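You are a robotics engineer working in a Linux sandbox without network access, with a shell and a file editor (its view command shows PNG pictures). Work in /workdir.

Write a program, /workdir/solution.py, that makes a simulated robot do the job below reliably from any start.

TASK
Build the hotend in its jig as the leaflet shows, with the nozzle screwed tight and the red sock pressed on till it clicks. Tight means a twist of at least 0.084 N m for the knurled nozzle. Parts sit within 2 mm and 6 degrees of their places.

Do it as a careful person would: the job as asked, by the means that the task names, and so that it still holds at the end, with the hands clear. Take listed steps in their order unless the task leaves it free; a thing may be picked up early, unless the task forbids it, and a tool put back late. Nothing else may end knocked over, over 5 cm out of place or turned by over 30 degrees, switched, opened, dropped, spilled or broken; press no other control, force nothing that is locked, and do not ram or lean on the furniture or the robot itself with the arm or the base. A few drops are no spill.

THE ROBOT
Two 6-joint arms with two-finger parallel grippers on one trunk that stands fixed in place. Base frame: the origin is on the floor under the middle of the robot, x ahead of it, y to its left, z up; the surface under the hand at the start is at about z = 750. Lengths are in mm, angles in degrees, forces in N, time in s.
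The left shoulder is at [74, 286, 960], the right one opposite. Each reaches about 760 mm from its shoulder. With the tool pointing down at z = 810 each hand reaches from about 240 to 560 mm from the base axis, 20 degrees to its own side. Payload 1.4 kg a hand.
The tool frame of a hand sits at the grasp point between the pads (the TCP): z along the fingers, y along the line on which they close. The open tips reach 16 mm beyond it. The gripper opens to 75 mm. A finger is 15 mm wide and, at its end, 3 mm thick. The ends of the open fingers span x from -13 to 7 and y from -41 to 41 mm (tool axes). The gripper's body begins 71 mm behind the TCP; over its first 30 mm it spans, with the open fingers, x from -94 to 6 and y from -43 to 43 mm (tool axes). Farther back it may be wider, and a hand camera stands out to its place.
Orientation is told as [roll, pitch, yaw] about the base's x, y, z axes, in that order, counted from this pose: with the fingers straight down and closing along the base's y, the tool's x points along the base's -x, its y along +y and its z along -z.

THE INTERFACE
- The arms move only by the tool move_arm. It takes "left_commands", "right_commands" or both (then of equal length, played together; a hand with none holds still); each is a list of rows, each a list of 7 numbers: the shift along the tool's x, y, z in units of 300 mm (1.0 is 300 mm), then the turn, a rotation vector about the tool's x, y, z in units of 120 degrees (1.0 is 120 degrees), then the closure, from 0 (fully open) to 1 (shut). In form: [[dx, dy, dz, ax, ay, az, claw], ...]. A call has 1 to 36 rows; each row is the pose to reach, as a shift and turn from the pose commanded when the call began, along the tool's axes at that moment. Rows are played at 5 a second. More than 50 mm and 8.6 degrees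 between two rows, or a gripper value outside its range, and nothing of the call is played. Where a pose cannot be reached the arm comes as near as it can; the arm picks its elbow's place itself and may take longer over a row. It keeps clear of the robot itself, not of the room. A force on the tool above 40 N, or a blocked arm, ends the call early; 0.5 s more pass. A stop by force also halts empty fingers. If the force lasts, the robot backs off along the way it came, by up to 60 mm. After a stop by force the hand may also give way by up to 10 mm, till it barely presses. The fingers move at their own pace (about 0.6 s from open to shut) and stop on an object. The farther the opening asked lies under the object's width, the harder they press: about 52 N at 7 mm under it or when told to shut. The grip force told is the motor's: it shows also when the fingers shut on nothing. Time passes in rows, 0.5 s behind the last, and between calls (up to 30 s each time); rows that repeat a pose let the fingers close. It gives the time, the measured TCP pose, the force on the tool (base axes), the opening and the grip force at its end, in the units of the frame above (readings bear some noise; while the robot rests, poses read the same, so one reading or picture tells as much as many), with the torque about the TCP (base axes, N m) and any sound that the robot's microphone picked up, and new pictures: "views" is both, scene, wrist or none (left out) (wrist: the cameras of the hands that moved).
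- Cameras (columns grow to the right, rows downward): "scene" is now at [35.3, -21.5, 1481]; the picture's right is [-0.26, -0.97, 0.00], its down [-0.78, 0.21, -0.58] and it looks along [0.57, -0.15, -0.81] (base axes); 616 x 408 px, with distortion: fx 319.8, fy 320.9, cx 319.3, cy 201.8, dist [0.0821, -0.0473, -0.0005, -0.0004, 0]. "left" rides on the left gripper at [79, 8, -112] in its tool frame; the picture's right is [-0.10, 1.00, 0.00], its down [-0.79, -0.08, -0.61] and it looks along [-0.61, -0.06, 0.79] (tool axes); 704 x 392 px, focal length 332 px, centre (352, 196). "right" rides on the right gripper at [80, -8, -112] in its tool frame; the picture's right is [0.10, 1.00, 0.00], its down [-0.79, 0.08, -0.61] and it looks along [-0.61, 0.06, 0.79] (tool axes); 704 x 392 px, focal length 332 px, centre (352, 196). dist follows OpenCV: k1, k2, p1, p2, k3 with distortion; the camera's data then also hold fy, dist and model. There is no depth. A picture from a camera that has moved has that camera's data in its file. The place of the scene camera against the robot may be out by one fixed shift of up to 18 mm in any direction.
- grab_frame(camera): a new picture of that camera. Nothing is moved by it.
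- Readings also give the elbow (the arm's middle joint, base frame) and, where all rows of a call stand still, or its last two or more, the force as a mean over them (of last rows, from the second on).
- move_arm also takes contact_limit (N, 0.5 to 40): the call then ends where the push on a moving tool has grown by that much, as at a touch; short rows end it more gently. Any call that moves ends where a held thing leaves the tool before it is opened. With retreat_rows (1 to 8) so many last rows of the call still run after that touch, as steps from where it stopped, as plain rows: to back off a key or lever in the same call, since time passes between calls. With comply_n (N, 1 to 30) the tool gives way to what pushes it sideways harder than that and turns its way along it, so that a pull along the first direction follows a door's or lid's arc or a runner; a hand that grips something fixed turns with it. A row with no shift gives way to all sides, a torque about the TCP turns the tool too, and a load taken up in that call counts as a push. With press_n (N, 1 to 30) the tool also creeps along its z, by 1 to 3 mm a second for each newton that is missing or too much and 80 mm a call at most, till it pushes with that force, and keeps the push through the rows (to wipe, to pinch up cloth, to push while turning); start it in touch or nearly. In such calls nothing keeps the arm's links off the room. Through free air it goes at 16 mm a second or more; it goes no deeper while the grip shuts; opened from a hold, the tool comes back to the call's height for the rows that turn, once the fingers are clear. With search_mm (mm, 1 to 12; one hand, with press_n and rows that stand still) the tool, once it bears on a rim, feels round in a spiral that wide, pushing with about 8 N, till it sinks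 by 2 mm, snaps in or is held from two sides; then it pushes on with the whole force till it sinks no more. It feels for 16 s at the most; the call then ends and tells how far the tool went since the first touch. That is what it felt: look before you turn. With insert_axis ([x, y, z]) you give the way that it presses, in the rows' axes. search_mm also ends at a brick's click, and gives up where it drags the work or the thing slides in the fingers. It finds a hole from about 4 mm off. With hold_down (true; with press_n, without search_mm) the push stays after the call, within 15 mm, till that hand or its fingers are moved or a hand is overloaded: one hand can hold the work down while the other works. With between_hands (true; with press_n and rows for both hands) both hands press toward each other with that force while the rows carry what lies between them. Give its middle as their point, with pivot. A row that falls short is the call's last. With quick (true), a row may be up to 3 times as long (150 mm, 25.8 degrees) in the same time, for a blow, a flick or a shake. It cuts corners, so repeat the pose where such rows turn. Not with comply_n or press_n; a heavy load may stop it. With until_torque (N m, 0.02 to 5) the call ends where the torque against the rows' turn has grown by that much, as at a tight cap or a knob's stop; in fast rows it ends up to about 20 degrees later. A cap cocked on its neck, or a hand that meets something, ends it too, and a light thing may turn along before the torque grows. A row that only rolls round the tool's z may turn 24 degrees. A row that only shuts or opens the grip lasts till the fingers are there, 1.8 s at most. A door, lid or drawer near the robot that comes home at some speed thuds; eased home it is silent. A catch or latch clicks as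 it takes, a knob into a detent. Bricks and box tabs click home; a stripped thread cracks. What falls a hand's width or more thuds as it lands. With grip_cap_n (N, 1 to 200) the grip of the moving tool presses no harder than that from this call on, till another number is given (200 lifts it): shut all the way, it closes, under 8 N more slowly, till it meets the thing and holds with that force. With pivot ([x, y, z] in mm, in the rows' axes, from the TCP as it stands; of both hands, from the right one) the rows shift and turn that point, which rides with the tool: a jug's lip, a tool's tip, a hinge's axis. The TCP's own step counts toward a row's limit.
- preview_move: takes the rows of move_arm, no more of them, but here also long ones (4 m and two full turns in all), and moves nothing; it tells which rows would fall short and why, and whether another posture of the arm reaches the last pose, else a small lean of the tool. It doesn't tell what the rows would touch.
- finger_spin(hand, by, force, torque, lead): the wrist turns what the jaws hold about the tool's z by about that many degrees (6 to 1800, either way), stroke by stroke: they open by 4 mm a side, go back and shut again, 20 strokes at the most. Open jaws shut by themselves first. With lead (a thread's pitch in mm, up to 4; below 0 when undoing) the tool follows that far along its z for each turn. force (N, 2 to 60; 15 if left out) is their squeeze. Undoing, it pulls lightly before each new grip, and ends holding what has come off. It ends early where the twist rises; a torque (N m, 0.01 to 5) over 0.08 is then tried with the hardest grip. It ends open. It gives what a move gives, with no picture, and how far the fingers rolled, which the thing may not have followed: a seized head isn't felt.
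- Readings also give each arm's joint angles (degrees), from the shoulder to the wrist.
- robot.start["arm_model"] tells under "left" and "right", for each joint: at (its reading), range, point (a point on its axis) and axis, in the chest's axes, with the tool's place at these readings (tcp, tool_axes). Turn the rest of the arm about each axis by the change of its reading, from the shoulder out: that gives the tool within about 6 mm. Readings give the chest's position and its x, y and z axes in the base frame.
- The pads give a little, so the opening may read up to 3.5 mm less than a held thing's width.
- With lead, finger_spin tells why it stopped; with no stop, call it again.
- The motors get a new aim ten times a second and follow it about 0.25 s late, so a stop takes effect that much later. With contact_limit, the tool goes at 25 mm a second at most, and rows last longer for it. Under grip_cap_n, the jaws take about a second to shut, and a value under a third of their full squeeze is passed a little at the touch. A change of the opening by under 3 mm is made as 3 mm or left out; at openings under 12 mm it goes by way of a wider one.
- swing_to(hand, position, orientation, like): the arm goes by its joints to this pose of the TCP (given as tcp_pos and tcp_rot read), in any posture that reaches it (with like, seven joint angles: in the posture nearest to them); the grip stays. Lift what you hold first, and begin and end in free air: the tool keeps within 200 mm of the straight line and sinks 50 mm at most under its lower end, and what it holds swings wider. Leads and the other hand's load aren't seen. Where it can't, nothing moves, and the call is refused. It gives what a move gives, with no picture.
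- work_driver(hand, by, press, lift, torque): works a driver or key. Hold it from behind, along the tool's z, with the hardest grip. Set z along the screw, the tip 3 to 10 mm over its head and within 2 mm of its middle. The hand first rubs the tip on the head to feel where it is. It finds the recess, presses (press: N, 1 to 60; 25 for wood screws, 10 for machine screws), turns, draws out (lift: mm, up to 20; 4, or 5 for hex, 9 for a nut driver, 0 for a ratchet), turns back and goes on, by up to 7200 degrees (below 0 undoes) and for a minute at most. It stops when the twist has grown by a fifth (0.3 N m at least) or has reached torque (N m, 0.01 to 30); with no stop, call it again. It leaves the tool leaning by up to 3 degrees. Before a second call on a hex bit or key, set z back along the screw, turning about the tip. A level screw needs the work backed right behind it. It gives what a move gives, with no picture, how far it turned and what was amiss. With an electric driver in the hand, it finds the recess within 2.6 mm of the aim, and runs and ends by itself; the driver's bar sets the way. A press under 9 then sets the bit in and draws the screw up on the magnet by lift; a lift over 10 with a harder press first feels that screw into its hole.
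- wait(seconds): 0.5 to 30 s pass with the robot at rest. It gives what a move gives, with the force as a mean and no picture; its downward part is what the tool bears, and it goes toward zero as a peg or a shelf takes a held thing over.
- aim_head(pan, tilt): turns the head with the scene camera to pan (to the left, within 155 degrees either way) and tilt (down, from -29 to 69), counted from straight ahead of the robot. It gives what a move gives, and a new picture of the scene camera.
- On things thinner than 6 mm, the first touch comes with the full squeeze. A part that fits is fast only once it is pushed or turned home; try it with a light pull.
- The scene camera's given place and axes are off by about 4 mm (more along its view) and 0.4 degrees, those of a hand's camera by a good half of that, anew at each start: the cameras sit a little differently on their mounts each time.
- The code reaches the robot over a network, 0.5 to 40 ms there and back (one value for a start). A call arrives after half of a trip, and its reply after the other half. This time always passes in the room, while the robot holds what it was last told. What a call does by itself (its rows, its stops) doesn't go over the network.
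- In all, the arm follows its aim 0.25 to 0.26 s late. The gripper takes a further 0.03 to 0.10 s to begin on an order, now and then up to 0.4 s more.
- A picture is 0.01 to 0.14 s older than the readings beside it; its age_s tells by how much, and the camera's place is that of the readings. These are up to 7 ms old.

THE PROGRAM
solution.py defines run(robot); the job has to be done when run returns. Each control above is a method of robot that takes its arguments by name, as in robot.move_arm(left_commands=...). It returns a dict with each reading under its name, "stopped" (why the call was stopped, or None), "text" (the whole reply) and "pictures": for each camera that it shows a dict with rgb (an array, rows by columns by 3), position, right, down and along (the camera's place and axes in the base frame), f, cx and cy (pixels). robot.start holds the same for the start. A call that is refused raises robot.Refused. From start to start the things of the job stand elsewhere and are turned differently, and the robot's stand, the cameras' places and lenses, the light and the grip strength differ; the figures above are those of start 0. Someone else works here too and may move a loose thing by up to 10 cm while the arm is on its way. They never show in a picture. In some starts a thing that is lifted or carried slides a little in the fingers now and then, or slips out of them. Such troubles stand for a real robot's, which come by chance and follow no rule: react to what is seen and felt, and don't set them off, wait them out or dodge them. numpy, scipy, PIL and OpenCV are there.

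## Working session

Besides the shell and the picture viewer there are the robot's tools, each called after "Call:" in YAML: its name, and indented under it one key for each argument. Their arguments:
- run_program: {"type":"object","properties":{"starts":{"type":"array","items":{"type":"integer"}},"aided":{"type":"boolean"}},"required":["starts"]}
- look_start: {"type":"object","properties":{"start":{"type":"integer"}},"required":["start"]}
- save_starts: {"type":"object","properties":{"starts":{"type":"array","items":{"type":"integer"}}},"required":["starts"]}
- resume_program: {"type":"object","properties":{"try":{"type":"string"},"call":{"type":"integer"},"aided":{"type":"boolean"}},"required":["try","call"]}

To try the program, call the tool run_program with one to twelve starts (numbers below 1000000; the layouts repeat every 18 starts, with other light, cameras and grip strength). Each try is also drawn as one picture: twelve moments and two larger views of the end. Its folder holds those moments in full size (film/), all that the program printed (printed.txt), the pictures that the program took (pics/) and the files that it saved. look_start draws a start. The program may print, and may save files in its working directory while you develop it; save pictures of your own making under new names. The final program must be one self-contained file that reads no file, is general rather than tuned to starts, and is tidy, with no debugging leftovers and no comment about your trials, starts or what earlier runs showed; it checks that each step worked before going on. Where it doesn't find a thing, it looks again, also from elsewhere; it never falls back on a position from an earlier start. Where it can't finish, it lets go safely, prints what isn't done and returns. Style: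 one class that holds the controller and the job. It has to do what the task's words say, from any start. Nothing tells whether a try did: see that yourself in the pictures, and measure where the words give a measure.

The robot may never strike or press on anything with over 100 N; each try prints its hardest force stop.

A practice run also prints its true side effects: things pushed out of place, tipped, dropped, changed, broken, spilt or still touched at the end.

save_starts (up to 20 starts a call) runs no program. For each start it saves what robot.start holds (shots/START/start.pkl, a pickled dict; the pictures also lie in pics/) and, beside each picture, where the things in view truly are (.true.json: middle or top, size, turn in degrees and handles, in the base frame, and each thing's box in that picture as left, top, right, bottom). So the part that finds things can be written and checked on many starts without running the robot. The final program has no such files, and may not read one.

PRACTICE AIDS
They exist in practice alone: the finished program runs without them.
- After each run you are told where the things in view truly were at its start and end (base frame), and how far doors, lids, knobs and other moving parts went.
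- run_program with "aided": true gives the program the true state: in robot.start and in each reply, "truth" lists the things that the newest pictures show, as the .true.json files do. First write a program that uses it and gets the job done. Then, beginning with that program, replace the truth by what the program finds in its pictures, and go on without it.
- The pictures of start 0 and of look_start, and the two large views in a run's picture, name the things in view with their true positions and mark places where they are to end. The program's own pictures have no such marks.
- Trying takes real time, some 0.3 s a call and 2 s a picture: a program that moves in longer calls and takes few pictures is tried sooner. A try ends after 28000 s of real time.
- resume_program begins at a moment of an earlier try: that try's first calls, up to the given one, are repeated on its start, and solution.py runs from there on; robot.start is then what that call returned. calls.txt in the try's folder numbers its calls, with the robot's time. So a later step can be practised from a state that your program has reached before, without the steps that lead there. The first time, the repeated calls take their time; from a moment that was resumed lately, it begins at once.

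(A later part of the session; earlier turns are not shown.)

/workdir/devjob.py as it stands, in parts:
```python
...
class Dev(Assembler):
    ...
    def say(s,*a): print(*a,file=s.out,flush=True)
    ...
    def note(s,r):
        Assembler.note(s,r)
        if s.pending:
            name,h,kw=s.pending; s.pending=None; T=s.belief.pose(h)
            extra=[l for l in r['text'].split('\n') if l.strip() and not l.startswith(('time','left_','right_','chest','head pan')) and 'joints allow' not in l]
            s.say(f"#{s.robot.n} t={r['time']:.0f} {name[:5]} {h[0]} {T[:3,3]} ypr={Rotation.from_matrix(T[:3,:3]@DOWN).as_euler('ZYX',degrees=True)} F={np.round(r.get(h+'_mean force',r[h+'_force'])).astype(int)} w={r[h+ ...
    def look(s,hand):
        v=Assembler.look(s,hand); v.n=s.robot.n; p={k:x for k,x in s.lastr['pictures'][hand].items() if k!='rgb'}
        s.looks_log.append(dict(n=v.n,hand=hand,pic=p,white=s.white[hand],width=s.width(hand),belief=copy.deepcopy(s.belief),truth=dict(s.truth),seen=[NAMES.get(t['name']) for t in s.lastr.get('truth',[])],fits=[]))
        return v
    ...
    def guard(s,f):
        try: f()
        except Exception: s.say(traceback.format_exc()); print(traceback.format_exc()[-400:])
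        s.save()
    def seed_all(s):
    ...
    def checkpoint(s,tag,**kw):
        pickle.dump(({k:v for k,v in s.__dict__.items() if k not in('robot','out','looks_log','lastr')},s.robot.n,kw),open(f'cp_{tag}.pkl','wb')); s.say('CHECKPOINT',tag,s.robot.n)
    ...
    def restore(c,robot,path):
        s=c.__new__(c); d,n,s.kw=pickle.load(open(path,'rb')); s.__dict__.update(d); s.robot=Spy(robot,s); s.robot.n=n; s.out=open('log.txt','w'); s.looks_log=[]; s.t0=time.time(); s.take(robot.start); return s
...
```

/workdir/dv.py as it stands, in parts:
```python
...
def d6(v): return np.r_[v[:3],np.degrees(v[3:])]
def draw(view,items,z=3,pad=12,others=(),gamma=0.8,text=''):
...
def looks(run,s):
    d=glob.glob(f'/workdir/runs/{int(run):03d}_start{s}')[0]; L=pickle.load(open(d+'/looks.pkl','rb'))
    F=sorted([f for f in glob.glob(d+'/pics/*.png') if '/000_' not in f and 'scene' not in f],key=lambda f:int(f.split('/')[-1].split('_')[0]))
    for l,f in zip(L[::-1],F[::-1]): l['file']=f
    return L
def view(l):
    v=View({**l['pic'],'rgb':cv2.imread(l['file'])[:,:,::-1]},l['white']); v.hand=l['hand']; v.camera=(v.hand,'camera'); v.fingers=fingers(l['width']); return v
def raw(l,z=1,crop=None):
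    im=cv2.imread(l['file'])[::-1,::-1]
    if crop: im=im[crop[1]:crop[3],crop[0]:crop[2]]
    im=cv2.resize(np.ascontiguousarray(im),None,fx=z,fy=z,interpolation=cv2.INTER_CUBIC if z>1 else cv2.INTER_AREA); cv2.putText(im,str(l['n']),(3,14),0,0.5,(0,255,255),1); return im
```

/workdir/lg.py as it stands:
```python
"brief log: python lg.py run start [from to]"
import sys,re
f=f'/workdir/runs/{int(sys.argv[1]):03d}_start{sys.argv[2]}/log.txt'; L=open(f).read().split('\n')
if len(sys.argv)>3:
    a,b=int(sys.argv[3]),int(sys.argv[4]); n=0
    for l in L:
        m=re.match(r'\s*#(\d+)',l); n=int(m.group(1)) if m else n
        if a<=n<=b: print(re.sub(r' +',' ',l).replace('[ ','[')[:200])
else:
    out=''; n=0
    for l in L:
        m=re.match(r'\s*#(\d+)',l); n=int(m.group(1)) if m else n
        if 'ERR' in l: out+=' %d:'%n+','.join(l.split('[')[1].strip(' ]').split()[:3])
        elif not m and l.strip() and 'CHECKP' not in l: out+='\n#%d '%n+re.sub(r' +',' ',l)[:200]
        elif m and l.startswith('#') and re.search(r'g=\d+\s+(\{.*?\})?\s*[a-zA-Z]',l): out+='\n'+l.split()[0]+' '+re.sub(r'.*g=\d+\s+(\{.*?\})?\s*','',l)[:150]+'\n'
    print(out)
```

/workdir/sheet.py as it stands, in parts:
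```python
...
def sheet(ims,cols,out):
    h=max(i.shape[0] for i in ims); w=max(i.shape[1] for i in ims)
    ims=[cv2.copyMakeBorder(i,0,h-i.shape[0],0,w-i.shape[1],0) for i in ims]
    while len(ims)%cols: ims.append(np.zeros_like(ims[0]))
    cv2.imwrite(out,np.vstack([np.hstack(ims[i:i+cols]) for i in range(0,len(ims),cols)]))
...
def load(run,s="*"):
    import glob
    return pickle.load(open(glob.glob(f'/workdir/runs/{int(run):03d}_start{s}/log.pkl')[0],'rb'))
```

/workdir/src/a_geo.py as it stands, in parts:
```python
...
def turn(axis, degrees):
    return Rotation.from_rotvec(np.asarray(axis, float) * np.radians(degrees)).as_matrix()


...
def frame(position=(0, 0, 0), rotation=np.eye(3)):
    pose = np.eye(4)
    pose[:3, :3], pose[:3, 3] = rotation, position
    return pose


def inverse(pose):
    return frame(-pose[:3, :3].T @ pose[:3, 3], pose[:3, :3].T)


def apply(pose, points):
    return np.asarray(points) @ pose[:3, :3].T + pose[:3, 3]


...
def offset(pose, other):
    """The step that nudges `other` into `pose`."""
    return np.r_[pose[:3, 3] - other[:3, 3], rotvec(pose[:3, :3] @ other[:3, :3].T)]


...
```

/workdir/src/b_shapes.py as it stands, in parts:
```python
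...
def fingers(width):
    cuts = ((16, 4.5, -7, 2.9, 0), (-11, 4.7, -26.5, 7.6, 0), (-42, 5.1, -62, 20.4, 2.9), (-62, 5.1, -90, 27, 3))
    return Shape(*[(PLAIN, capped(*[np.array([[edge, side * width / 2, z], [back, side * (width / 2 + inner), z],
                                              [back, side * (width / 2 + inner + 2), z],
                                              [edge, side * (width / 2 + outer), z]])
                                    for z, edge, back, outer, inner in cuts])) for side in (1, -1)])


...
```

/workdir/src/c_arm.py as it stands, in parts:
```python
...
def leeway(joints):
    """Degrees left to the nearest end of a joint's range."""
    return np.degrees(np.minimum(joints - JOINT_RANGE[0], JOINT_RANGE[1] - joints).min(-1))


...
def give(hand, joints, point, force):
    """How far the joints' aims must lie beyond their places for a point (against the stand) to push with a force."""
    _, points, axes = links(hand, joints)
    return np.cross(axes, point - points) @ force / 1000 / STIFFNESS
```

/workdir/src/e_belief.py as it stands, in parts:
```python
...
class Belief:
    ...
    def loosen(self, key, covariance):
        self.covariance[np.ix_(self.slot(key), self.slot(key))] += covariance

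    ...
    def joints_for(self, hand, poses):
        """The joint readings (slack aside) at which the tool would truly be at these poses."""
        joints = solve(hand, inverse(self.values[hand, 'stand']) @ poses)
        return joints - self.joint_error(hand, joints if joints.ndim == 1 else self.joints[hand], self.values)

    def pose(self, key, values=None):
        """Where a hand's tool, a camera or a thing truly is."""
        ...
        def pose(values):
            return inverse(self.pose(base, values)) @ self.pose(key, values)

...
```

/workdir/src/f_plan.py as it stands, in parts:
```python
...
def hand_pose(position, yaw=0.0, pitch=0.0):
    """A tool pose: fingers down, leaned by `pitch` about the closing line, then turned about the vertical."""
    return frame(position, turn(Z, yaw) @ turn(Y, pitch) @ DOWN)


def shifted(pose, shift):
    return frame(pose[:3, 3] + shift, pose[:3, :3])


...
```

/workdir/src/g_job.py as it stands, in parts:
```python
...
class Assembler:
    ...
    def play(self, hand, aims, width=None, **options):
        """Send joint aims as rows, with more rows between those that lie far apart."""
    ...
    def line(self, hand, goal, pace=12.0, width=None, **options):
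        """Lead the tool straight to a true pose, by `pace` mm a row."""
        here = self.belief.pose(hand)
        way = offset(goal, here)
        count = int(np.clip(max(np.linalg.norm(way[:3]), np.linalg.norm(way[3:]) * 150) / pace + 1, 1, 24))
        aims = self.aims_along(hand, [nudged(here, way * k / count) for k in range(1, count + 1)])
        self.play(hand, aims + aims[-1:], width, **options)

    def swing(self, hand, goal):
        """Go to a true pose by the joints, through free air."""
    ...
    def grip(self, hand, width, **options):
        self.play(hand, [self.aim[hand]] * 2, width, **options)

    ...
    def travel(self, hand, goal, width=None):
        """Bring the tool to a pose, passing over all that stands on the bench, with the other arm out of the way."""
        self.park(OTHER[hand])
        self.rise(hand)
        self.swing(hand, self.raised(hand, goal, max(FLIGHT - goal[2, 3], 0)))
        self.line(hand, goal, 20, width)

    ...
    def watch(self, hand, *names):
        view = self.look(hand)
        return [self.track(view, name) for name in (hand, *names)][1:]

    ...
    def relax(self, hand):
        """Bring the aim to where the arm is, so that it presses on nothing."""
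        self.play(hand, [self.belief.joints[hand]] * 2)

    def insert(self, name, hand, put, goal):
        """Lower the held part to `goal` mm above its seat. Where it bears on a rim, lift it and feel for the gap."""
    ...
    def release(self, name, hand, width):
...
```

View /workdir/v/a.png

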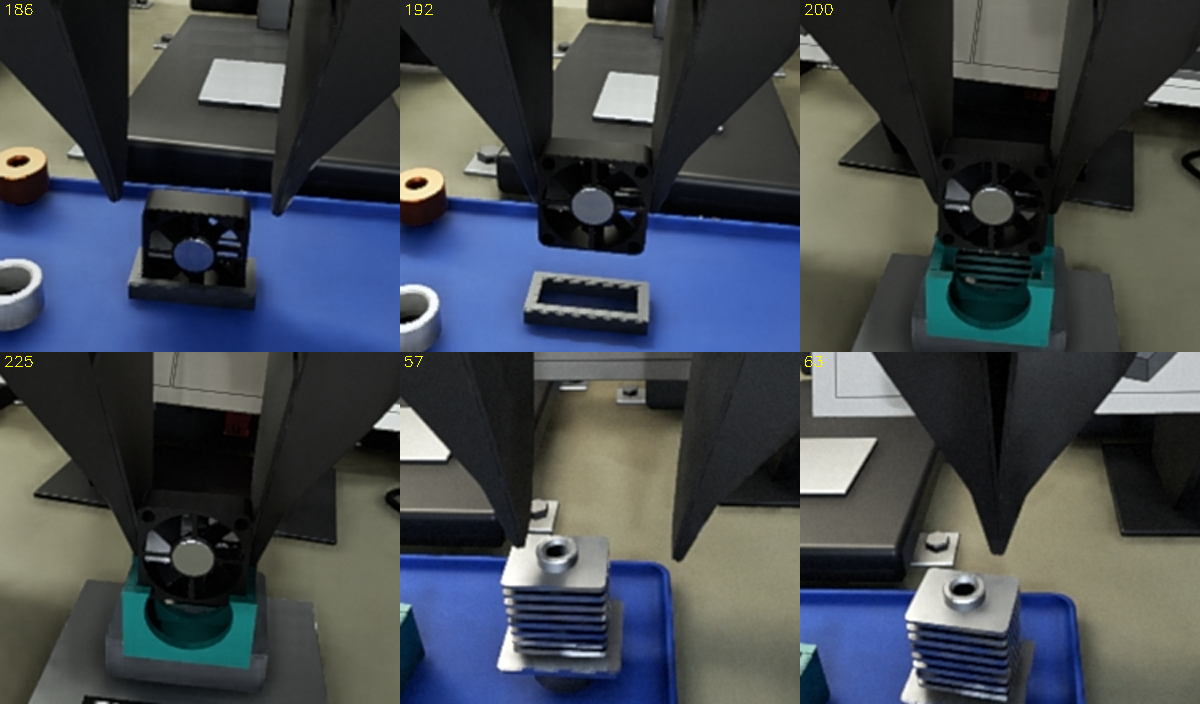

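```bash
cd /workdir; ls runs/014_start0/film | tail -4; python3 - <<'EOF'
from dv import *
L=looks(14,0); l=L[-1]; v=view(l); B=l['belief']; C=inverse(B.pose(v.camera))
a=draw(v,[(SHAPES[n],C@B.pose(n)) for n in('fan','shroud','cooler')],z=5,pad=12,others=[(v.fingers,C@B.pose('right'))],gamma=.55)
O=[l for l in L if 147<l['n']<180]; ims=[a]
for l in O[:4:3]:
    v=view(l); B=l['belief']; C=inverse(B.pose(v.camera)); ims.append(draw(v,[(SHAPES[n],C@B.pose(n)) for n in('shroud','cooler')],z=520,pad=6,gamma=.7))
sheet(ims,3,'v/a.png'); print(len(O))
EOF
```

```text
08_193s.png
09_239s.png
10_286s.png
11_338s.png
8
```

View /workdir/v/a.png

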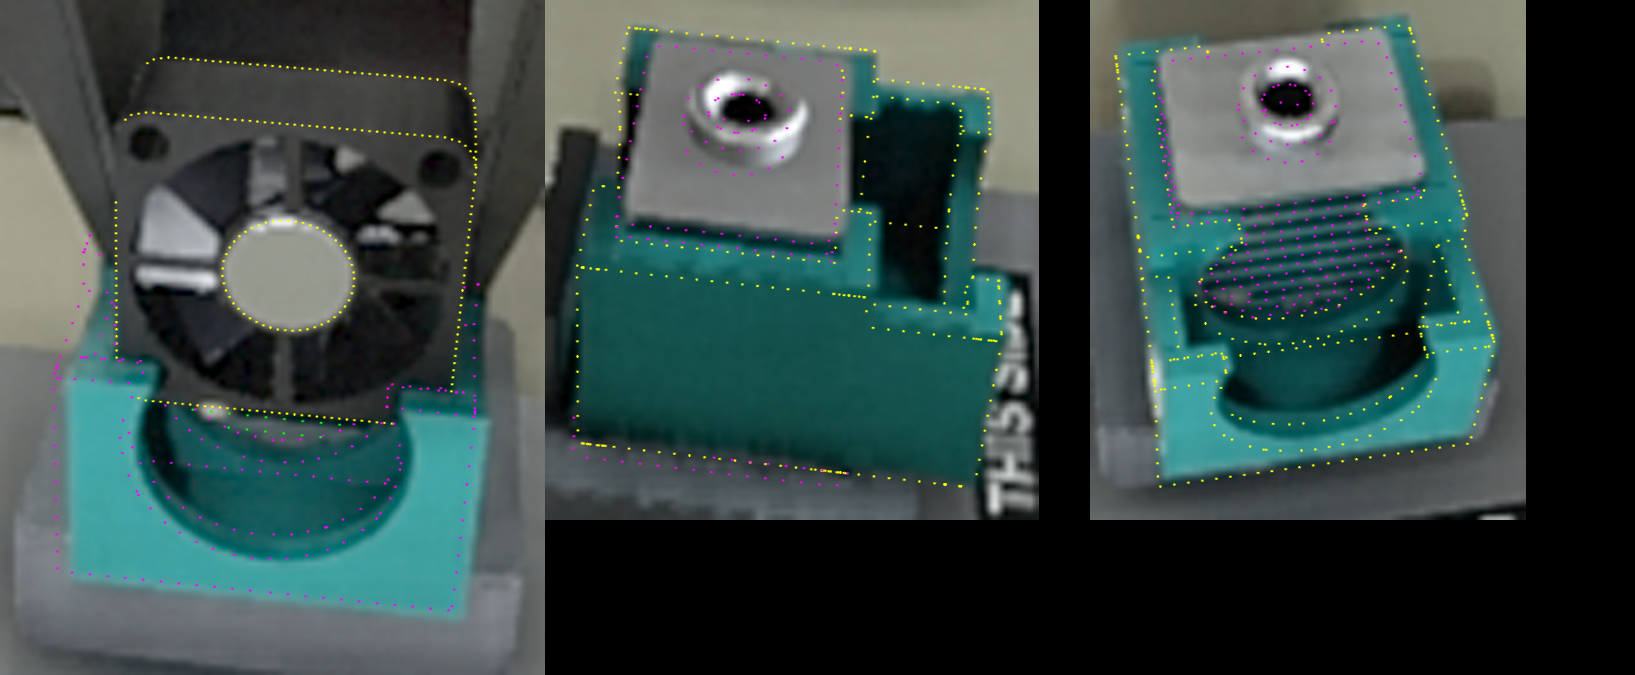

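```bash
cd /workdir; python3 - <<'EOF'
s=open('/workdir/devjob.py').read()
s+='''    @classmethod
    def from_look(c,robot,run,cp,n):
        "resume right after picture call n of a run, with the aim set to the measured pose"
        s=c.restore(robot,f'/workdir/runs/{run}/cp_{cp}.pkl'); l=[l for l in pickle.load(open(f'/workdir/runs/{run}/looks.pkl','rb')) if l['n']==n][0]
        s.belief=l['belief']; s.robot.n=n; s.lookrec=l; return s
'''
open('/workdir/devjob.py','w').write(s)
EOF
grep -n "" runs/014_start0/calls.txt | sed -n '208,212p' | cut -c1-150
cat > solution.py <<'EOF'
import sys; sys.path.insert(0,'/workdir')
from devjob import *
def run(robot):
    j=Dev.from_look(robot,'014_start0','fan',209); h='right'
    def main():
        j.claw[h]=1.0; j.aim[h]=j.belief.joints[h]; j.note(j.robot.wait(seconds=.5)); T=j.belief.pose(h); j.say(j.truth['fan'])
        j.swing(h,T); j.look(h); j.say(j.truth['fan'])
        q=j.belief.joints[h].copy(); P=apply(inverse(j.stands[h])@j.belief.pose('fan'),[0,0,10])
        for F in(3,6,10):
            j.play(h,[q+give(h,q,P,-Z*F)]*4); j.look(h); j.say(F,j.truth['fan'],j.truth['shroud'])
        j.relax(h); j.grip(h,40); j.look(h); j.say(j.truth['fan'])
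    j.guard(main)
EOF
```

```text
208:208 280.8 s move_arm
209:209 280.8 s grab_frame
210:210 286.2 s move_arm
211:211 290.0 s move_arm
212:212 293.8 s move_arm
```

Call:
resume_program:
  try: "014_start0"
  call: 209
  aided: true

```text
start 0: the program ran to its end; ended at 289 s after 12 calls; force stops 0; side effects: none; picture: runs/015_start0/film.png
truly, at the start (base frame, mm): hotend jig middle [517.0, -348.0, 772.0], turned -83.0 degrees; finned cooler middle [503.0, -191.0, 778.0], turned -74.0 degrees; fan shroud middle [535.0, -112.0, 767.0], turned -86.0 degrees; small fan middle [531.0, -55.0, 769.0], turned -86.0 degrees; insulator ring middle [512.0, -6.0, 759.0], turned -86.0 degrees; heater core middle [564.0, 15.0, 762.0], turned 80.0 degrees; knurled nozzle middle [506.0, 57.0, 776.0], turned -86.0 degrees; silicone sock middle [538.0, 87.0, 765.0], turned -86.0 degrees; battery cell middle [510.0, 190.0, 759.0], turned 0.0 degrees; hotend tray middle [531.0, -50.0, 763.0], turned -86.0 degrees; battery cell middle [520.0, 225.0, 759.0], turned 0.0 degrees; test fan middle [619.0, 140.0, 792.0], turned to 0.0 degrees (shut 0.0, open 360.0); leaflet middle [676.0, -315.0, 919.0], turned -90.0 degrees; pasted board middle [525.0, 300.0, 756.0], turned -86.0 degrees
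truly, at the end (base frame, mm): hotend jig middle [517.0, -348.0, 772.0], turned -83.0 degrees; finned cooler middle [525.0, -347.0, 790.0], turned -82.0 degrees; fan shroud middle [518.0, -348.0, 795.0], turned -83.0 degrees; small fan middle [506.0, -350.0, 799.0], turned -83.0 degrees; insulator ring middle [511.0, -7.0, 759.0], turned -87.0 degrees; heater core middle [564.0, 14.0, 762.0], turned 80.0 degrees; knurled nozzle middle [505.0, 56.0, 776.0], turned -87.0 degrees; silicone sock middle [538.0, 86.0, 765.0], turned -87.0 degrees; soldering iron cord middle [606.0, -478.0, 756.0]; leaflet middle [676.0, -315.0, 919.0], turned -90.0 degrees; soldering iron middle [625.0, -540.0, 789.0], turned -90.0 degrees; iron rest middle [600.0, -540.0, 774.0], turned -90.0 degrees; fume extractor power switch middle [729.0, -330.0, 778.0], turned to -7.0 degrees (shut -7.0, open 7.0); hotend tray middle [530.0, -51.0, 763.0], turned -87.0 degrees; rough bracket middle [520.0, 420.0, 771.0], turned -90.0 degrees; reflow hot plate start button middle [552.0, 475.0, 778.0], slid to -0.0 (shut 0.0, open 3.0)
truly, parts that move: test fan turns from 0 (shut) to 360 (open) degrees: 0 at the start, 0 to 0 on the way, 0 at the end; reflow hot plate start button slides from 0 (shut) to 3 (open) mm: -0 at the start, -0 to -0 on the way, -0 at the end; cell charger test button slides from 0 (shut) to 3 (open) mm: -0 at the start, -0 to -0 on the way, -0 at the end; bench power supply output button slides from 0 (shut) to 3 (open) mm: -0 at the start, -0 to -0 on the way, -0 at the end; bench power supply volts dial turns from 0 (shut) to 180 (open) degrees: 0 at the start, 0 to 0 on the way, 0 at the end; bench power supply power switch turns from -7 (shut) to 7 (open) degrees: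 -7 at the start, -7 to -7 on the way, -7 at the end; insert press knob slides from 0 (shut) to 75 (open) mm: -0 at the start, -0 to -0 on the way, -0 at the end; heat insert press power switch turns from -7 (shut) to 7 (open) degrees: -7 at the start, -7 to -7 on the way, -7 at the end
calls 221 looks 5 real 56 cpu 2
```

```bash
cd /workdir; ls runs | tail -2; cut -c1-300 runs/015*/log.txt | sed "s/'size.*'yaw/'yaw/"
```

```text
014_start2
015_start0
{'name': 'small fan', 'centre': [506.0, -351.0, 815.0], 'yaw': -82.0, 'tilt': 1, 'foot_top_z': [800.0, 830.0]}
#211 t=283 swing r [ 498.6 -354.3  830.5] ypr=[  8.2 -26.7  -0.5] F=[0 0 1] w=29.5 g=14  
{'name': 'small fan', 'centre': [506.0, -351.0, 815.0], 'yaw': -82.0, 'tilt': 1, 'foot_top_z': [800.0, 830.0]}
#213 t=284 move_ r [ 497.6 -354.3  829.7] ypr=[  8.1 -26.6  -0.5] F=[-1  0  2] w=29.5 g=14  
3 {'name': 'small fan', 'centre': [505.0, -351.0, 815.0], 'yaw': -82.0, 'tilt': 0, 'foot_top_z': [781.0, 808.0]}
#215 t=286 move_ r [ 497.2 -354.3  828.6] ypr=[  8.1 -26.5  -0.5] F=[-2  0  5] w=29.5 g=14  
6 {'name': 'small fan', 'centre': [505.0, -351.0, 815.0], 'yaw': -82.0, 'tilt': 0, 'foot_top_z': [781.0, 808.0]}
#217 t=287 move_ r [ 496.7 -354.5  828. ] ypr=[  8.1 -26.3  -0.5] F=[0 0 8] w=29.5 g=14  
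10 {'name': 'small fan', 'centre': [505.0, -351.0, 814.0], 'yaw': -82.0, 'tilt': 0, 'foot_top_z': [781.0, 808.0]}
#219 t=288 move_ r [ 497.7 -354.2  830.1] ypr=[  8.1 -26.5  -0.4] F=[-3  0  1] w=29.5 g=14  
#220 t=289 move_ r [ 497.7 -354.2  830.4] ypr=[  8.1 -26.5  -0.4] F=[-2  0  0] w=40.5 g=0  
{'name': 'small fan', 'centre': [506.0, -350.0, 799.0], 'yaw': -83.0, 'tilt': 1, 'foot_top_z': [784.0, 814.0]}
```

```bash
cd /workdir; python3 - <<'EOF'
from dv import *
L=looks(15,0); ims=[]
for l in L[-2:]:
    v=view(l); B=l['belief']; C=inverse(B.pose(v.camera)); im=draw(v,[(SHAPES['shroud'],C@B.pose('shroud')),(v.fingers,C@B.pose('right'))],z=4,pad=0,gamma=.55); H,W=im.shape[:2]; ims.append(im[H-620:,W//2-380:W//2+300])
sheet(ims,2,'v/a.png'); print(d6(offset(B.values['right','camera'],looks(14,0)[0]['belief'].values['right','camera'])))
EOF
```

```text
[-0.76  1.39  2.05  0.07  0.14  0.05]
```

View /workdir/v/a.png

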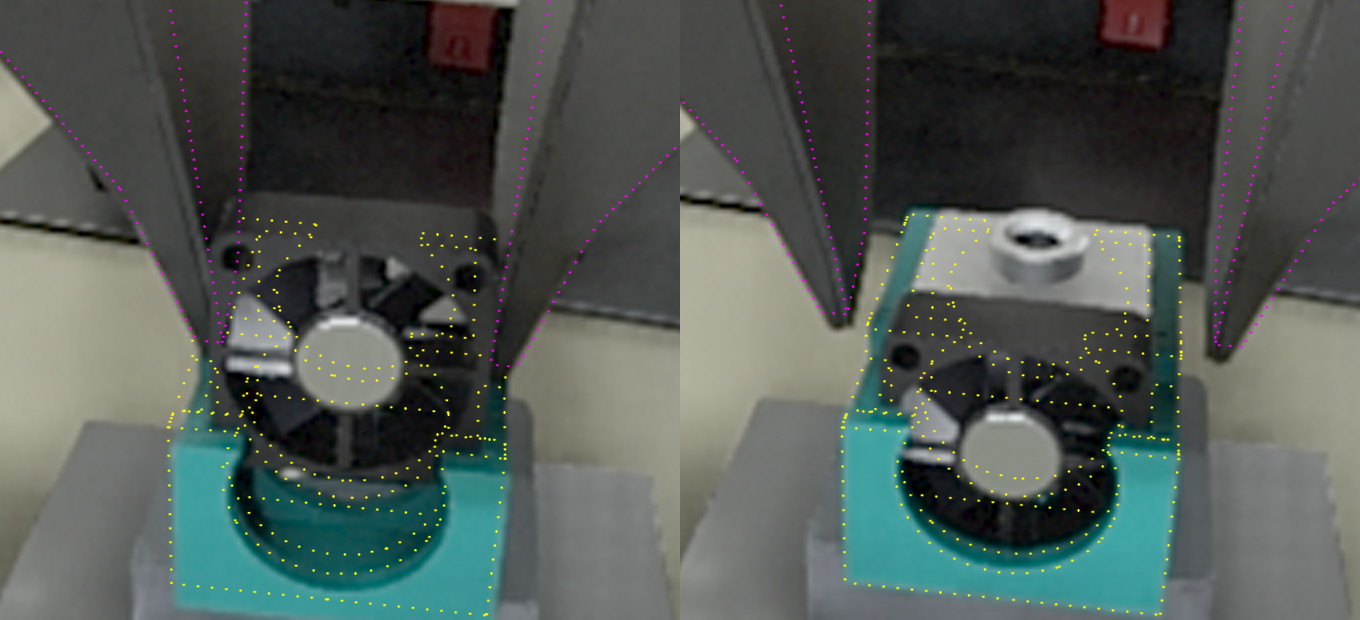

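```bash
cd /workdir; cp runs/014_start0/cp_fan.pkl runs/015_start0/; tail -2 runs/015_start0/calls.txt
cat > solution.py <<'EOF'
import sys; sys.path.insert(0,'/workdir')
from devjob import *
def run(robot):
    j=Dev.from_look(robot,'015_start0','fan',221); h='right'
    def main():
        j.claw[h]=1-40/75; j.aim[h]=j.belief.joints[h]; j.note(j.robot.wait(seconds=.5)); T=j.belief.pose(h)
        j.swing(h,T); j.release('fan',h,42); j.watch(h,'fan','jig')
        for w,pitch in((20,-8),(20,-25),(20,-45),(20,-60)):
            T=hand_pose(apply(j.belief.pose('jig'),[0,-52,0])+Z*25,7,pitch); j.travel(h,T,w); j.watch(h,'jig')
            for k in range(1,9):
                j.line(h,shifted(T,-Z*3*k),3); P=j.belief.pose(h)
                if P[2,3]-(T[2,3]-3*k)>3: break
            j.belief.loosen((h,'play'),np.diag(np.radians([.1,.2,.2,.5,.3,.2])**2)); j.watch(h,'jig'); P=inverse(j.belief.pose('jig'))@j.belief.pose(h)
            j.say('TOUCH',pitch,'tcp z %.1f'%P[2,3],'tip corners',apply(P,[[4.5,10,16],[-7,10,16],[4.5,-10,16]])[:,2])
        j.checkpoint('ring')
    j.guard(main)
EOF
```

```text
220 289.4 s move_arm
221 289.4 s grab_frame
```

Call:
resume_program:
  try: "015_start0"
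  call: 221
  aided: true

```text
start 0: the program ran to its end; ended at 325 s after 30 calls; force stops 0; side effects: none; picture: runs/016_start0/film.png
truly, at the start (base frame, mm): hotend jig middle [517.0, -348.0, 772.0], turned -83.0 degrees; finned cooler middle [503.0, -191.0, 778.0], turned -74.0 degrees; fan shroud middle [535.0, -112.0, 767.0], turned -86.0 degrees; small fan middle [531.0, -55.0, 769.0], turned -86.0 degrees; insulator ring middle [512.0, -6.0, 759.0], turned -86.0 degrees; heater core middle [564.0, 15.0, 762.0], turned 80.0 degrees; knurled nozzle middle [506.0, 57.0, 776.0], turned -86.0 degrees; silicone sock middle [538.0, 87.0, 765.0], turned -86.0 degrees; battery cell middle [510.0, 190.0, 759.0], turned 0.0 degrees; hotend tray middle [531.0, -50.0, 763.0], turned -86.0 degrees; battery cell middle [520.0, 225.0, 759.0], turned 0.0 degrees; test fan middle [619.0, 140.0, 792.0], turned to 0.0 degrees (shut 0.0, open 360.0); leaflet middle [676.0, -315.0, 919.0], turned -90.0 degrees; pasted board middle [525.0, 300.0, 756.0], turned -86.0 degrees
truly, at the end (base frame, mm): hotend jig middle [517.0, -348.0, 772.0], turned -82.0 degrees; finned cooler middle [525.0, -347.0, 790.0], turned -82.0 degrees; fan shroud middle [519.0, -348.0, 795.0], turned -82.0 degrees; small fan middle [507.0, -350.0, 799.0], turned -82.0 degrees; insulator ring middle [511.0, -7.0, 759.0], turned -87.0 degrees; heater core middle [564.0, 14.0, 762.0], turned 80.0 degrees; knurled nozzle middle [505.0, 56.0, 776.0], turned -87.0 degrees; silicone sock middle [538.0, 86.0, 765.0], turned -87.0 degrees; soldering iron cord middle [606.0, -478.0, 756.0]; soldering iron middle [625.0, -540.0, 789.0], turned -90.0 degrees; iron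 rest middle [600.0, -540.0, 774.0], turned -90.0 degrees; leaflet middle [676.0, -315.0, 919.0], turned -90.0 degrees; soldering station heat dial middle [754.0, -452.0, 787.0], turned to 0.0 degrees (shut 0.0, open 120.0); hotend tray middle [530.0, -51.0, 763.0], turned -87.0 degrees; rough bracket middle [520.0, 420.0, 771.0], turned -90.0 degrees; soldering station power switch middle [757.0, -522.0, 818.0], turned to -7.0 degrees (shut -7.0, open 7.0)
truly, parts that move: test fan turns from 0 (shut) to 360 (open) degrees: 0 at the start, 0 to 0 on the way, 0 at the end; fume extractor power switch turns from -7 (shut) to 7 (open) degrees: -7 at the start, -7 to -7 on the way, -7 at the end; reflow hot plate start button slides from 0 (shut) to 3 (open) mm: -0 at the start, -0 to -0 on the way, -0 at the end; soldering station heat dial turns from 0 (shut) to 120 (open) degrees: 0 at the start, 0 to 0 on the way, 0 at the end; soldering station power switch turns from -7 (shut) to 7 (open) degrees: -7 at the start, -7 to -7 on the way, -7 at the end
calls 251 looks 9 real 108 cpu 7
```

```bash
cd /workdir; grep -B3 "TOUCH\|Error" runs/016*/log.txt | cut -c1-150; grep CHECK runs/016*/log.txt
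```

```text
   #231 jig 0.64 moved [ 0.  0.  0.  0. -0. -0.] vs truth [-1.8 -2.8  0.4] yaw -82.6/-82.0 tilt 0.1/0
#232 t=303 move_ r [ 456.6 -358.6  788.7] ypr=[ 6.8 -6.3 -0.2] F=[-7  1 15] w=19.8 g=1  
   #233 jig 0.64 moved [-0.  0.  0.  0. -0. -0.] vs truth [-1.8 -2.8  0.4] yaw -82.6/-82.0 tilt 0.1/0
TOUCH -8 tcp z 39.1 tip corners [22.7 24.  22.8]
--
   #237 jig 0.69 moved [ 0.  0.  0.  0. -0. -0.] vs truth [-1.8 -2.8  0.4] yaw -82.6/-82.0 tilt 0.1/0
#238 t=310 move_ r [ 459.  -358.3  775.4] ypr=[  6.7 -24.1   0.2] F=[-7 -1  5] w=19.5 g=0  
   #239 jig 0.69 moved [-0.  0. -0. -0. -0.  0.] vs truth [-1.8 -2.8  0.4] yaw -82.6/-82.0 tilt 0.1/0
TOUCH -25 tcp z 25.5 tip corners [ 9.  13.7  9. ]
--
   #243 jig 0.68 moved [ 0. -0.  0.  0. -0.  0.] vs truth [-1.8 -2.8  0.4] yaw -82.6/-82.0 tilt 0.1/0
#244 t=317 move_ r [ 460.5 -356.7  779.7] ypr=[  6.5 -44.4   0.6] F=[-14   1  18] w=19.2 g=0  
   #245 jig 0.64 moved [ 0.  0. -0. -0. -0.  0.] vs truth [-1.8 -2.8  0.4] yaw -82.6/-82.0 tilt 0.1/0
TOUCH -45 tcp z 30.0 tip corners [15.4 23.5 15.4]
--
   #249 jig 0.62 moved [ 0.1 -0.   0.   0.  -0.   0. ] vs truth [-1.7 -2.8  0.4] yaw -82.6/-82.0 tilt 0.1/0
#250 t=325 move_ r [ 462.4 -358.6  778.4] ypr=[  6.3 -59.8  -0. ] F=[-9  1 23] w=19.5 g=0  
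   #251 jig 0.58 moved [ 0. -0.  0.  0. -0.  0.] vs truth [-1.7 -2.8  0.4] yaw -82.6/-82.0 tilt 0.1/0
TOUCH -60 tcp z 28.8 tip corners [16.9 26.8 16.9]
CHECKPOINT ring 251
```

```bash
cd /workdir; cat > solution.py <<'EOF'
import sys; sys.path.insert(0,'/workdir')
from devjob import *
def run(robot):
    j=Dev.restore(robot,'/workdir/runs/016_start0/cp_ring.pkl'); h='right'
    def main():
        j.note(j.robot.wait(seconds=.5)); j.relax(h)
        for w,pitch,P in((20,5,[0,-100,8]),(20,-10,[0,-85,8]),(20,-26,[0,-75,8]),(20,-50,[0,-65,8]),(32,-26,[0,-11.5,70]),(32,-26,[0,5,70]),(32,-45,[0,-11.5,70])):
            T=hand_pose(apply(j.belief.pose('jig'),P),7.4,pitch)@frame([0,0,-16]); j.travel(h,T,w); j.watch(h,'jig')
            for k in range(1,12):
                j.line(h,shifted(T,-Z*3*k),3); P=j.belief.pose(h)
                if P[2,3]-(T[2,3]-3*k)>4.5: break
            j.belief.loosen((h,'play'),np.diag(np.radians([.1,.2,.2,.5,.3,.2])**2)); j.watch(h,'jig'); P=inverse(j.belief.pose('jig'))@j.belief.pose(h)
            j.say('TOUCH',pitch,'tcp',P[:3,3],'tip corners',apply(P,[[4.5,10,16],[-7,10,16]]).ravel(),j.reply['right_force'])
    j.guard(main)
EOF
```

```text
(no output)
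```

Call:
resume_program:
  try: "016_start0"
  call: 251
  aided: true

```text
start 0: the program ran to its end; ended at 388 s after 57 calls; force stops 0; side effects: he duct is still touched; picture: runs/017_start0/film.png
truly, at the start (base frame, mm): hotend jig middle [517.0, -348.0, 772.0], turned -83.0 degrees; finned cooler middle [503.0, -191.0, 778.0], turned -74.0 degrees; fan shroud middle [535.0, -112.0, 767.0], turned -86.0 degrees; small fan middle [531.0, -55.0, 769.0], turned -86.0 degrees; insulator ring middle [512.0, -6.0, 759.0], turned -86.0 degrees; heater core middle [564.0, 15.0, 762.0], turned 80.0 degrees; knurled nozzle middle [506.0, 57.0, 776.0], turned -86.0 degrees; silicone sock middle [538.0, 87.0, 765.0], turned -86.0 degrees; battery cell middle [510.0, 190.0, 759.0], turned 0.0 degrees; hotend tray middle [531.0, -50.0, 763.0], turned -86.0 degrees; battery cell middle [520.0, 225.0, 759.0], turned 0.0 degrees; test fan middle [619.0, 140.0, 792.0], turned to 0.0 degrees (shut 0.0, open 360.0); leaflet middle [676.0, -315.0, 919.0], turned -90.0 degrees; pasted board middle [525.0, 300.0, 756.0], turned -86.0 degrees
truly, at the end (base frame, mm): hotend jig middle [517.0, -348.0, 772.0], turned -82.0 degrees; finned cooler middle [526.0, -347.0, 790.0], turned -82.0 degrees; fan shroud middle [519.0, -348.0, 795.0], turned -82.0 degrees; small fan middle [506.0, -350.0, 799.0], turned -83.0 degrees; insulator ring middle [511.0, -7.0, 759.0], turned -87.0 degrees; heater core middle [564.0, 14.0, 762.0], turned 80.0 degrees; knurled nozzle middle [505.0, 56.0, 776.0], turned -87.0 degrees; silicone sock middle [538.0, 86.0, 765.0], turned -87.0 degrees; soldering iron cord middle [606.0, -478.0, 756.0]; leaflet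 middle [676.0, -315.0, 919.0], turned -90.0 degrees; soldering iron middle [625.0, -540.0, 789.0], turned -90.0 degrees; iron rest middle [600.0, -540.0, 774.0], turned -90.0 degrees; fume extractor power switch middle [729.0, -330.0, 778.0], turned to -7.0 degrees (shut -7.0, open 7.0); soldering station heat dial middle [754.0, -452.0, 787.0], turned to 0.0 degrees (shut 0.0, open 120.0); soldering station power switch middle [757.0, -522.0, 818.0], turned to -7.0 degrees (shut -7.0, open 7.0); hotend tray middle [530.0, -51.0, 763.0], turned -87.0 degrees
truly, parts that move: test fan turns from 0 (shut) to 360 (open) degrees: 0 at the start, 0 to 0 on the way, 0 at the end; fume extractor power switch turns from -7 (shut) to 7 (open) degrees: -7 at the start, -7 to -7 on the way, -7 at the end; reflow hot plate start button slides from 0 (shut) to 3 (open) mm: -0 at the start, -0 to -0 on the way, -0 at the end; soldering station heat dial turns from 0 (shut) to 120 (open) degrees: 0 at the start, 0 to 0 on the way, 0 at the end; soldering station power switch turns from -7 (shut) to 7 (open) degrees: -7 at the start, -7 to -7 on the way, -7 at the end
calls 308 looks 14 real 172 cpu 9
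```

```bash
cd /workdir; grep "TOUCH\|Error" runs/017*/log.txt | cut -c1-150
```

```text
TOUCH 5 tcp [  0.2 -97.6  28.1] tip corners [  -9.7 -103.4   12.5   -9.7  -91.9   11.6] [-1.8, 0.3, 5.6]
TOUCH -10 tcp [  0.7 -88.7  21.4] tip corners [ -9.3 -90.4   4.8  -9.2 -79.1   6.8] [-1.1, 0.7, 7.7]
TOUCH -26 tcp [  1.2 -81.6  21.4] tip corners [ -8.7 -78.6   5.   -8.7 -68.2  10. ] [-0.4, -1.0, 8.4]
TOUCH -50 tcp [  0.6 -75.9  16.4] tip corners [ -9.4 -66.4   2.7  -9.4 -59.1  11.6] [-10.9, 1.6, 14.5]
TOUCH -26 tcp [  0.1 -19.4  77.9] tip corners [ -9.9 -16.5  61.6  -9.9  -6.1  66.6] [1.1, 0.0, 6.7]
TOUCH -26 tcp [ 0.  -2.  80.2] tip corners [-10.    1.   63.8 -10.   11.3  68.9] [-0.7, 0.3, 5.7]
TOUCH -45 tcp [  0.5 -22.8  75.7] tip corners [ -9.4 -14.5  61.3  -9.4  -6.4  69.5] [-5.1, -0.5, 10.3]
```

```bash
cd /workdir; ls runs/017_start0/film; python3 - <<'EOF'
from dv import *
L=looks(17,0); ims=[]
for l in L[1:8:2]:
    v=view(l); B=l['belief']; C=inverse(B.pose(v.camera)); ims.append(raw(l,3,(290,200,420,300)))
f=sorted(glob.glob('runs/017_start0/film/*'))[-1]; im=cv2.imread(f); print(im.shape)
sheet(ims,4,'v/a.png'); a=cv2.imread('v/a.png'); cv2.imwrite('v/a.png',np.vstack([a,cv2.copyMakeBorder(im,0,0,0,a.shape[1]-im.shape[1],0)]))
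EOF
python3 lg.py 17 0 252 275 | grep -v jig
```

```text
00_289s.png
01_305s.png
02_305s.png
03_323s.png
04_323s.png
05_340s.png
06_340s.png
07_359s.png
08_359s.png
09_378s.png
10_378s.png
11_388s.png
(400, 640, 3)
#253 t=327 move_ r [462.8 -359.1 780.6] ypr=[6.2 -59.9 -0.1] F=[0 0 1] w=19.5 g=0 
#254 t=328 move_ r [439.2 -355.9 882. ] ypr=[6.7 -60.4 -0.4] F=[1 1 -2] w=19.5 g=0 
#255 t=330 swing r [390.3 -359.1 881.4] ypr=[6.7 4.5 0.1] F=[-6 1 0] w=19.5 g=0 
#256 t=332 move_ r [418.3 -363.4 778.7] ypr=[7.3 4.7 0. ] F=[-4 0 2] w=19.5 g=0 
#258 t=334 move_ r [418.5 -363.7 778.3] ypr=[7.4 4.7 -0.1] F=[-2 0 6] w=19.5 g=0 
TOUCH 5 tcp [0.2 -97.6 28.1] tip corners [-9.7 -103.4 12.5 -9.7 -91.9 11.6] [-1.8, 0.3, 5.6]
#260 t=336 move_ r [393.4 -360. 880. ] ypr=[7.6 4.6 -0.3] F=[-4 -1 -2] w=19.5 g=0 
#261 t=337 swing r [401.9 -357.1 877.3] ypr=[7.3 -9.1 -0.2] F=[5 -1 0] w=19.5 g=0 
#262 t=338 move_ r [427.2 -363. 773.9] ypr=[7.4 -9.7 0.1] F=[-4 1 1] w=19.5 g=0 
#264 t=340 move_ r [427.6 -362.3 772.3] ypr=[7.5 -9.7 -0.2] F=[-1 -1 2] w=19.5 g=0 
#265 t=341 move_ r [427.4 -363. 772. ] ypr=[7.3 -9.8 -0.2] F=[1 1 5] w=19.5 g=0 
#266 t=342 move_ r [427.4 -363. 771.6] ypr=[7.3 -9.8 -0.2] F=[-1 1 8] w=19.5 g=0 
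TOUCH -10 tcp [0.7 -88.7 21.4] tip corners [-9.3 -90.4 4.8 -9.2 -79.1 6.8] [-1.1, 0.7, 7.7]
#268 t=345 move_ r [399.9 -358.7 880.1] ypr=[7.1 -9.9 -0.4] F=[0 0 -3] w=19.5 g=0 
#269 t=346 swing r [407.1 -356.5 877.8] ypr=[7.3 -25. 0.1] F=[6 0 0] w=19.5 g=0 
#270 t=348 move_ r [433.1 -362.4 772.5] ypr=[7.4 -25.5 0. ] F=[-2 2 2] w=19.5 g=0 
#272 t=349 move_ r [434.1 -362.2 771.5] ypr=[7.4 -25.9 -0.1] F=[0 -1 5] w=19.5 g=0 
#273 t=350 move_ r [434.1 -362.2 771.2] ypr=[7.4 -25.9 -0.1] F=[0 -1 8] w=19.5 g=0 
TOUCH -26 tcp [1.2 -81.6 21.4] tip corners [-8.7 -78.6 5. -8.7 -68.2 10. ] [-0.4, -1.0, 8.4]
#275 t=353 move_ r [407.3 -356.7 880.7] ypr=[7.2 -26.2 -0.3] F=[3 0 -2] w=19.5 g=0 
```

View /workdir/v/a.png

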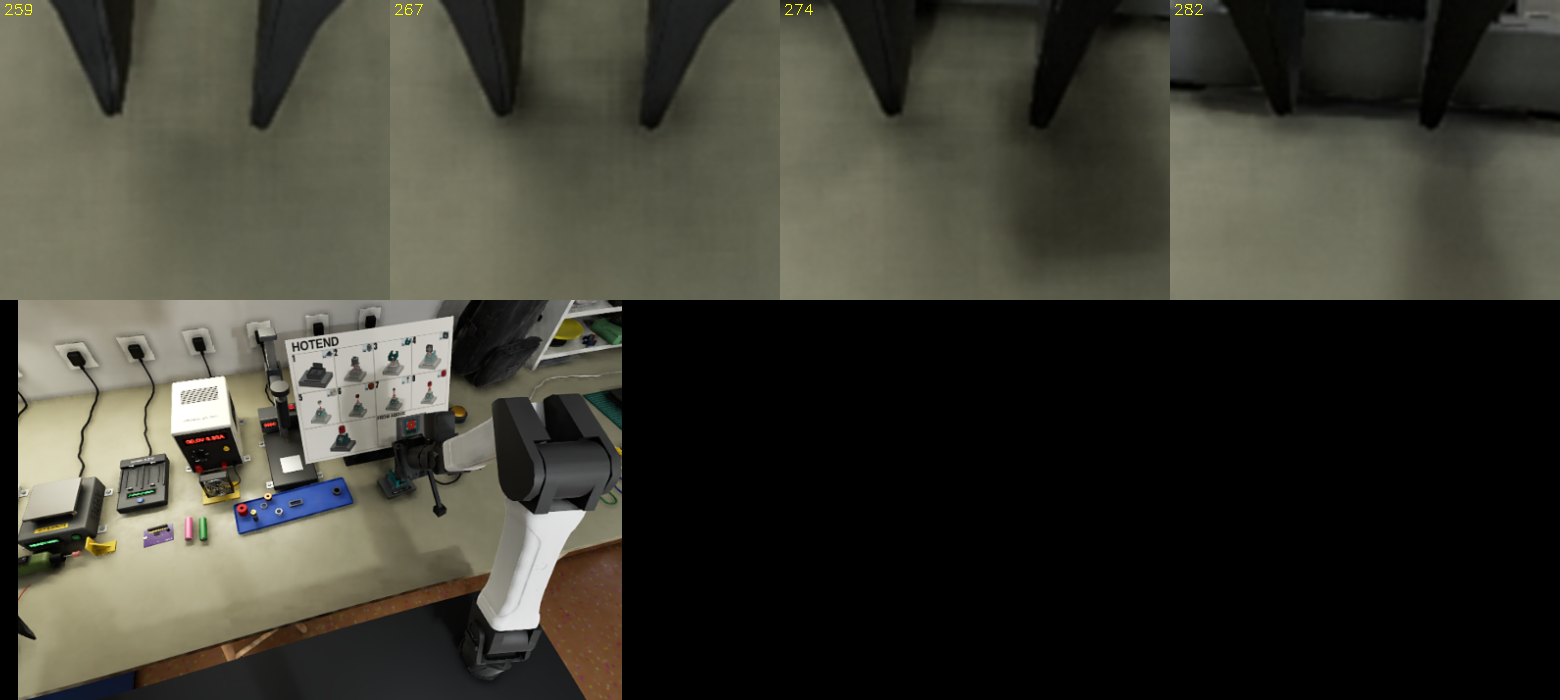

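```bash
cd /workdir; cat > solution.py <<'EOF'
import sys; sys.path.insert(0,'/workdir')
from devjob import *
def run(robot):
    j=Dev(robot); h='right'
    def main():
        j.seed_all(); J=j.belief.pose('jig')
        for k,(w,pitch) in enumerate(((30,-10),(8,-40))):
            T=hand_pose(apply(J,[0,7,42]),0,pitch)@frame([0,0,-16]); T=hand_pose(J[:3,3]+[-70,40,14],0,pitch)@frame([0,0,-16])
            j.travel(h,T,w); j.watch(h,'jig')
            for k in range(1,12):
                j.line(h,shifted(T,-Z*3*k),3); P=j.belief.pose(h)
                if P[2,3]-(T[2,3]-3*k)>4.5: break
            j.belief.loosen((h,'play'),np.diag(np.radians([.1,.2,.2,.5,.3,.2])**2)); j.watch(h,'jig'); P=j.belief.pose(h)
            j.say('TOUCH',pitch,'tip corners',apply(P,[[4.5,10,16],[-7,10,16]]).ravel(),j.reply['right_force'],'read',j.reply['right_tcp_pos'])
            for yaw,pt,d in((-80,-50,215),(-75,-30,215)):
                L=hand_pose(T[:3,3]*[1,1,0]+[20,0,750],yaw,pt)@frame(-j.belief.values['left','camera'][:3,3]-turn(Y,-38)@Z*d)
                j.say('left',L[:3,3],leeway(j.belief.joints_for('left',L))); j.swing('left',shifted(L,Z*30)); j.line('left',L,20,75); j.watch('left','jig')
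    j.guard(main)
EOF
```

```text
(no output)
```

Call:
run_program:
  starts: [6]
  aided: true

```text
start 6: the program ran to its end; ended at 43 s after 35 calls; force stops 1, the hardest at 40 N; side effects: he sink is still touched; picture: runs/018_start6/film.png
truly, at the start (base frame, mm): hotend jig middle [381.0, -174.0, 772.0], turned -120.0 degrees; finned cooler middle [370.0, -29.0, 774.0], turned -63.0 degrees; fan shroud middle [429.0, 43.0, 767.0], turned -90.0 degrees; small fan middle [429.0, 100.0, 769.0], turned -90.0 degrees; insulator ring middle [413.0, 150.0, 759.0], turned -90.0 degrees; heater core middle [447.0, 185.0, 762.0], turned -90.0 degrees; knurled nozzle middle [483.0, 196.0, 759.0], turned -59.0 degrees; silicone sock middle [412.0, 237.0, 765.0], turned -26.0 degrees; hotend tray middle [429.0, 105.0, 763.0], turned -90.0 degrees; insert press knob middle [616.0, 80.0, 980.0], slid to -0.0 (shut 0.0, open 75.0); leaflet middle [576.0, -165.0, 919.0], turned -90.0 degrees; battery cell middle [410.0, 340.0, 759.0], turned 0.0 degrees; test fan middle [519.0, 290.0, 792.0], turned to 0.0 degrees (shut 0.0, open 360.0); bench power supply output button middle [605.0, 248.0, 835.0], slid to -0.0 (shut 0.0, open 3.0); battery cell middle [420.0, 375.0, 759.0], turned 0.0 degrees; bench power supply volts dial middle [599.0, 322.0, 825.0], turned to 0.0 degrees (shut 0.0, open 180.0)
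truly, at the end (base frame, mm): hotend jig middle [381.0, -174.0, 772.0], turned -120.0 degrees; finned cooler middle [295.0, -89.0, 767.0], turned -94.0 degrees; fan shroud middle [429.0, 43.0, 767.0], turned -90.0 degrees; small fan middle [429.0, 100.0, 769.0], turned -90.0 degrees; hotend tray middle [429.0, 105.0, 763.0], turned -90.0 degrees; soldering iron cord middle [506.0, -328.0, 756.0]; leaflet middle [576.0, -165.0, 919.0], turned -90.0 degrees; soldering iron middle [525.0, -390.0, 789.0], turned -90.0 degrees; iron rest middle [500.0, -390.0, 774.0], turned -90.0 degrees; spent carbon filter middle [661.0, -130.0, 887.0], turned -90.0 degrees; insert press knob middle [616.0, 80.0, 980.0], slid to -0.0 (shut 0.0, open 75.0)
truly, parts that move: insert press knob slides from 0 (shut) to 75 (open) mm: -0 at the start, -0 to -0 on the way, -0 at the end; test fan turns from 0 (shut) to 360 (open) degrees: 0 at the start, 0 to 0 on the way, 0 at the end; bench power supply output button slides from 0 (shut) to 3 (open) mm: -0 at the start, -0 to -0 on the way, -0 at the end; bench power supply volts dial turns from 0 (shut) to 180 (open) degrees: 0 at the start, 0 to 0 on the way, 0 at the end; cell charger test button slides from 0 (shut) to 3 (open) mm: -0 at the start, -0 to -0 on the way, -0 at the end; bench power supply power switch turns from -7 (shut) to 7 (open) degrees: -7 at the start, -7 to -7 on the way, -7 at the end
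^^^
  File "/workdir/devjob.py", line 13, in call
    s.n+=1; r=getattr(s.r,name)(**kw); s.job.called(name,kw,r); return r
              ~~~~~~~~~~~~~~~~~^^^^^^
           ~~~~~~~~~~~~^^
Refused: it found no way there; nothing moved

calls 35 looks 9 real 104 cpu 14
```

```bash
cd /workdir; grep "TOUCH\|Error\|^left" runs/018*/log.txt | cut -c1-150; python3 - <<'EOF'
from dv import *
L=looks(18,6); ims=[]
for l,w in zip([l for l in L[6:] if l['hand']=='left'],(30,30,8,8)):
    v=view(l); B=l['belief']; F={n:T for n,s,T in l['fits']}; C=F['jig']@inverse(B.pose('jig')) if 'jig' in F else inverse(B.pose(v.camera)); print(list(F))
    im=draw(v,[(fingers(w),C@B.pose('right')),(SHAPES['jig'],C@B.pose('jig'))],z=2.4,pad=8,gamma=.55); ims.append(im)
sheet(ims,2,'v/a.png')
EOF
```

```text
TOUCH -10 tip corners [ 306.7 -126.8  749.6  318.  -126.8  751.6] [-0.2, 0.4, 9.2] read [310.4, -121.6, 768.3]
left [306.9 -62.9 749. ] 47.06417512292724
left [301.7 -69.  774.9] 66.17851448010951
['left', 'jig']
```

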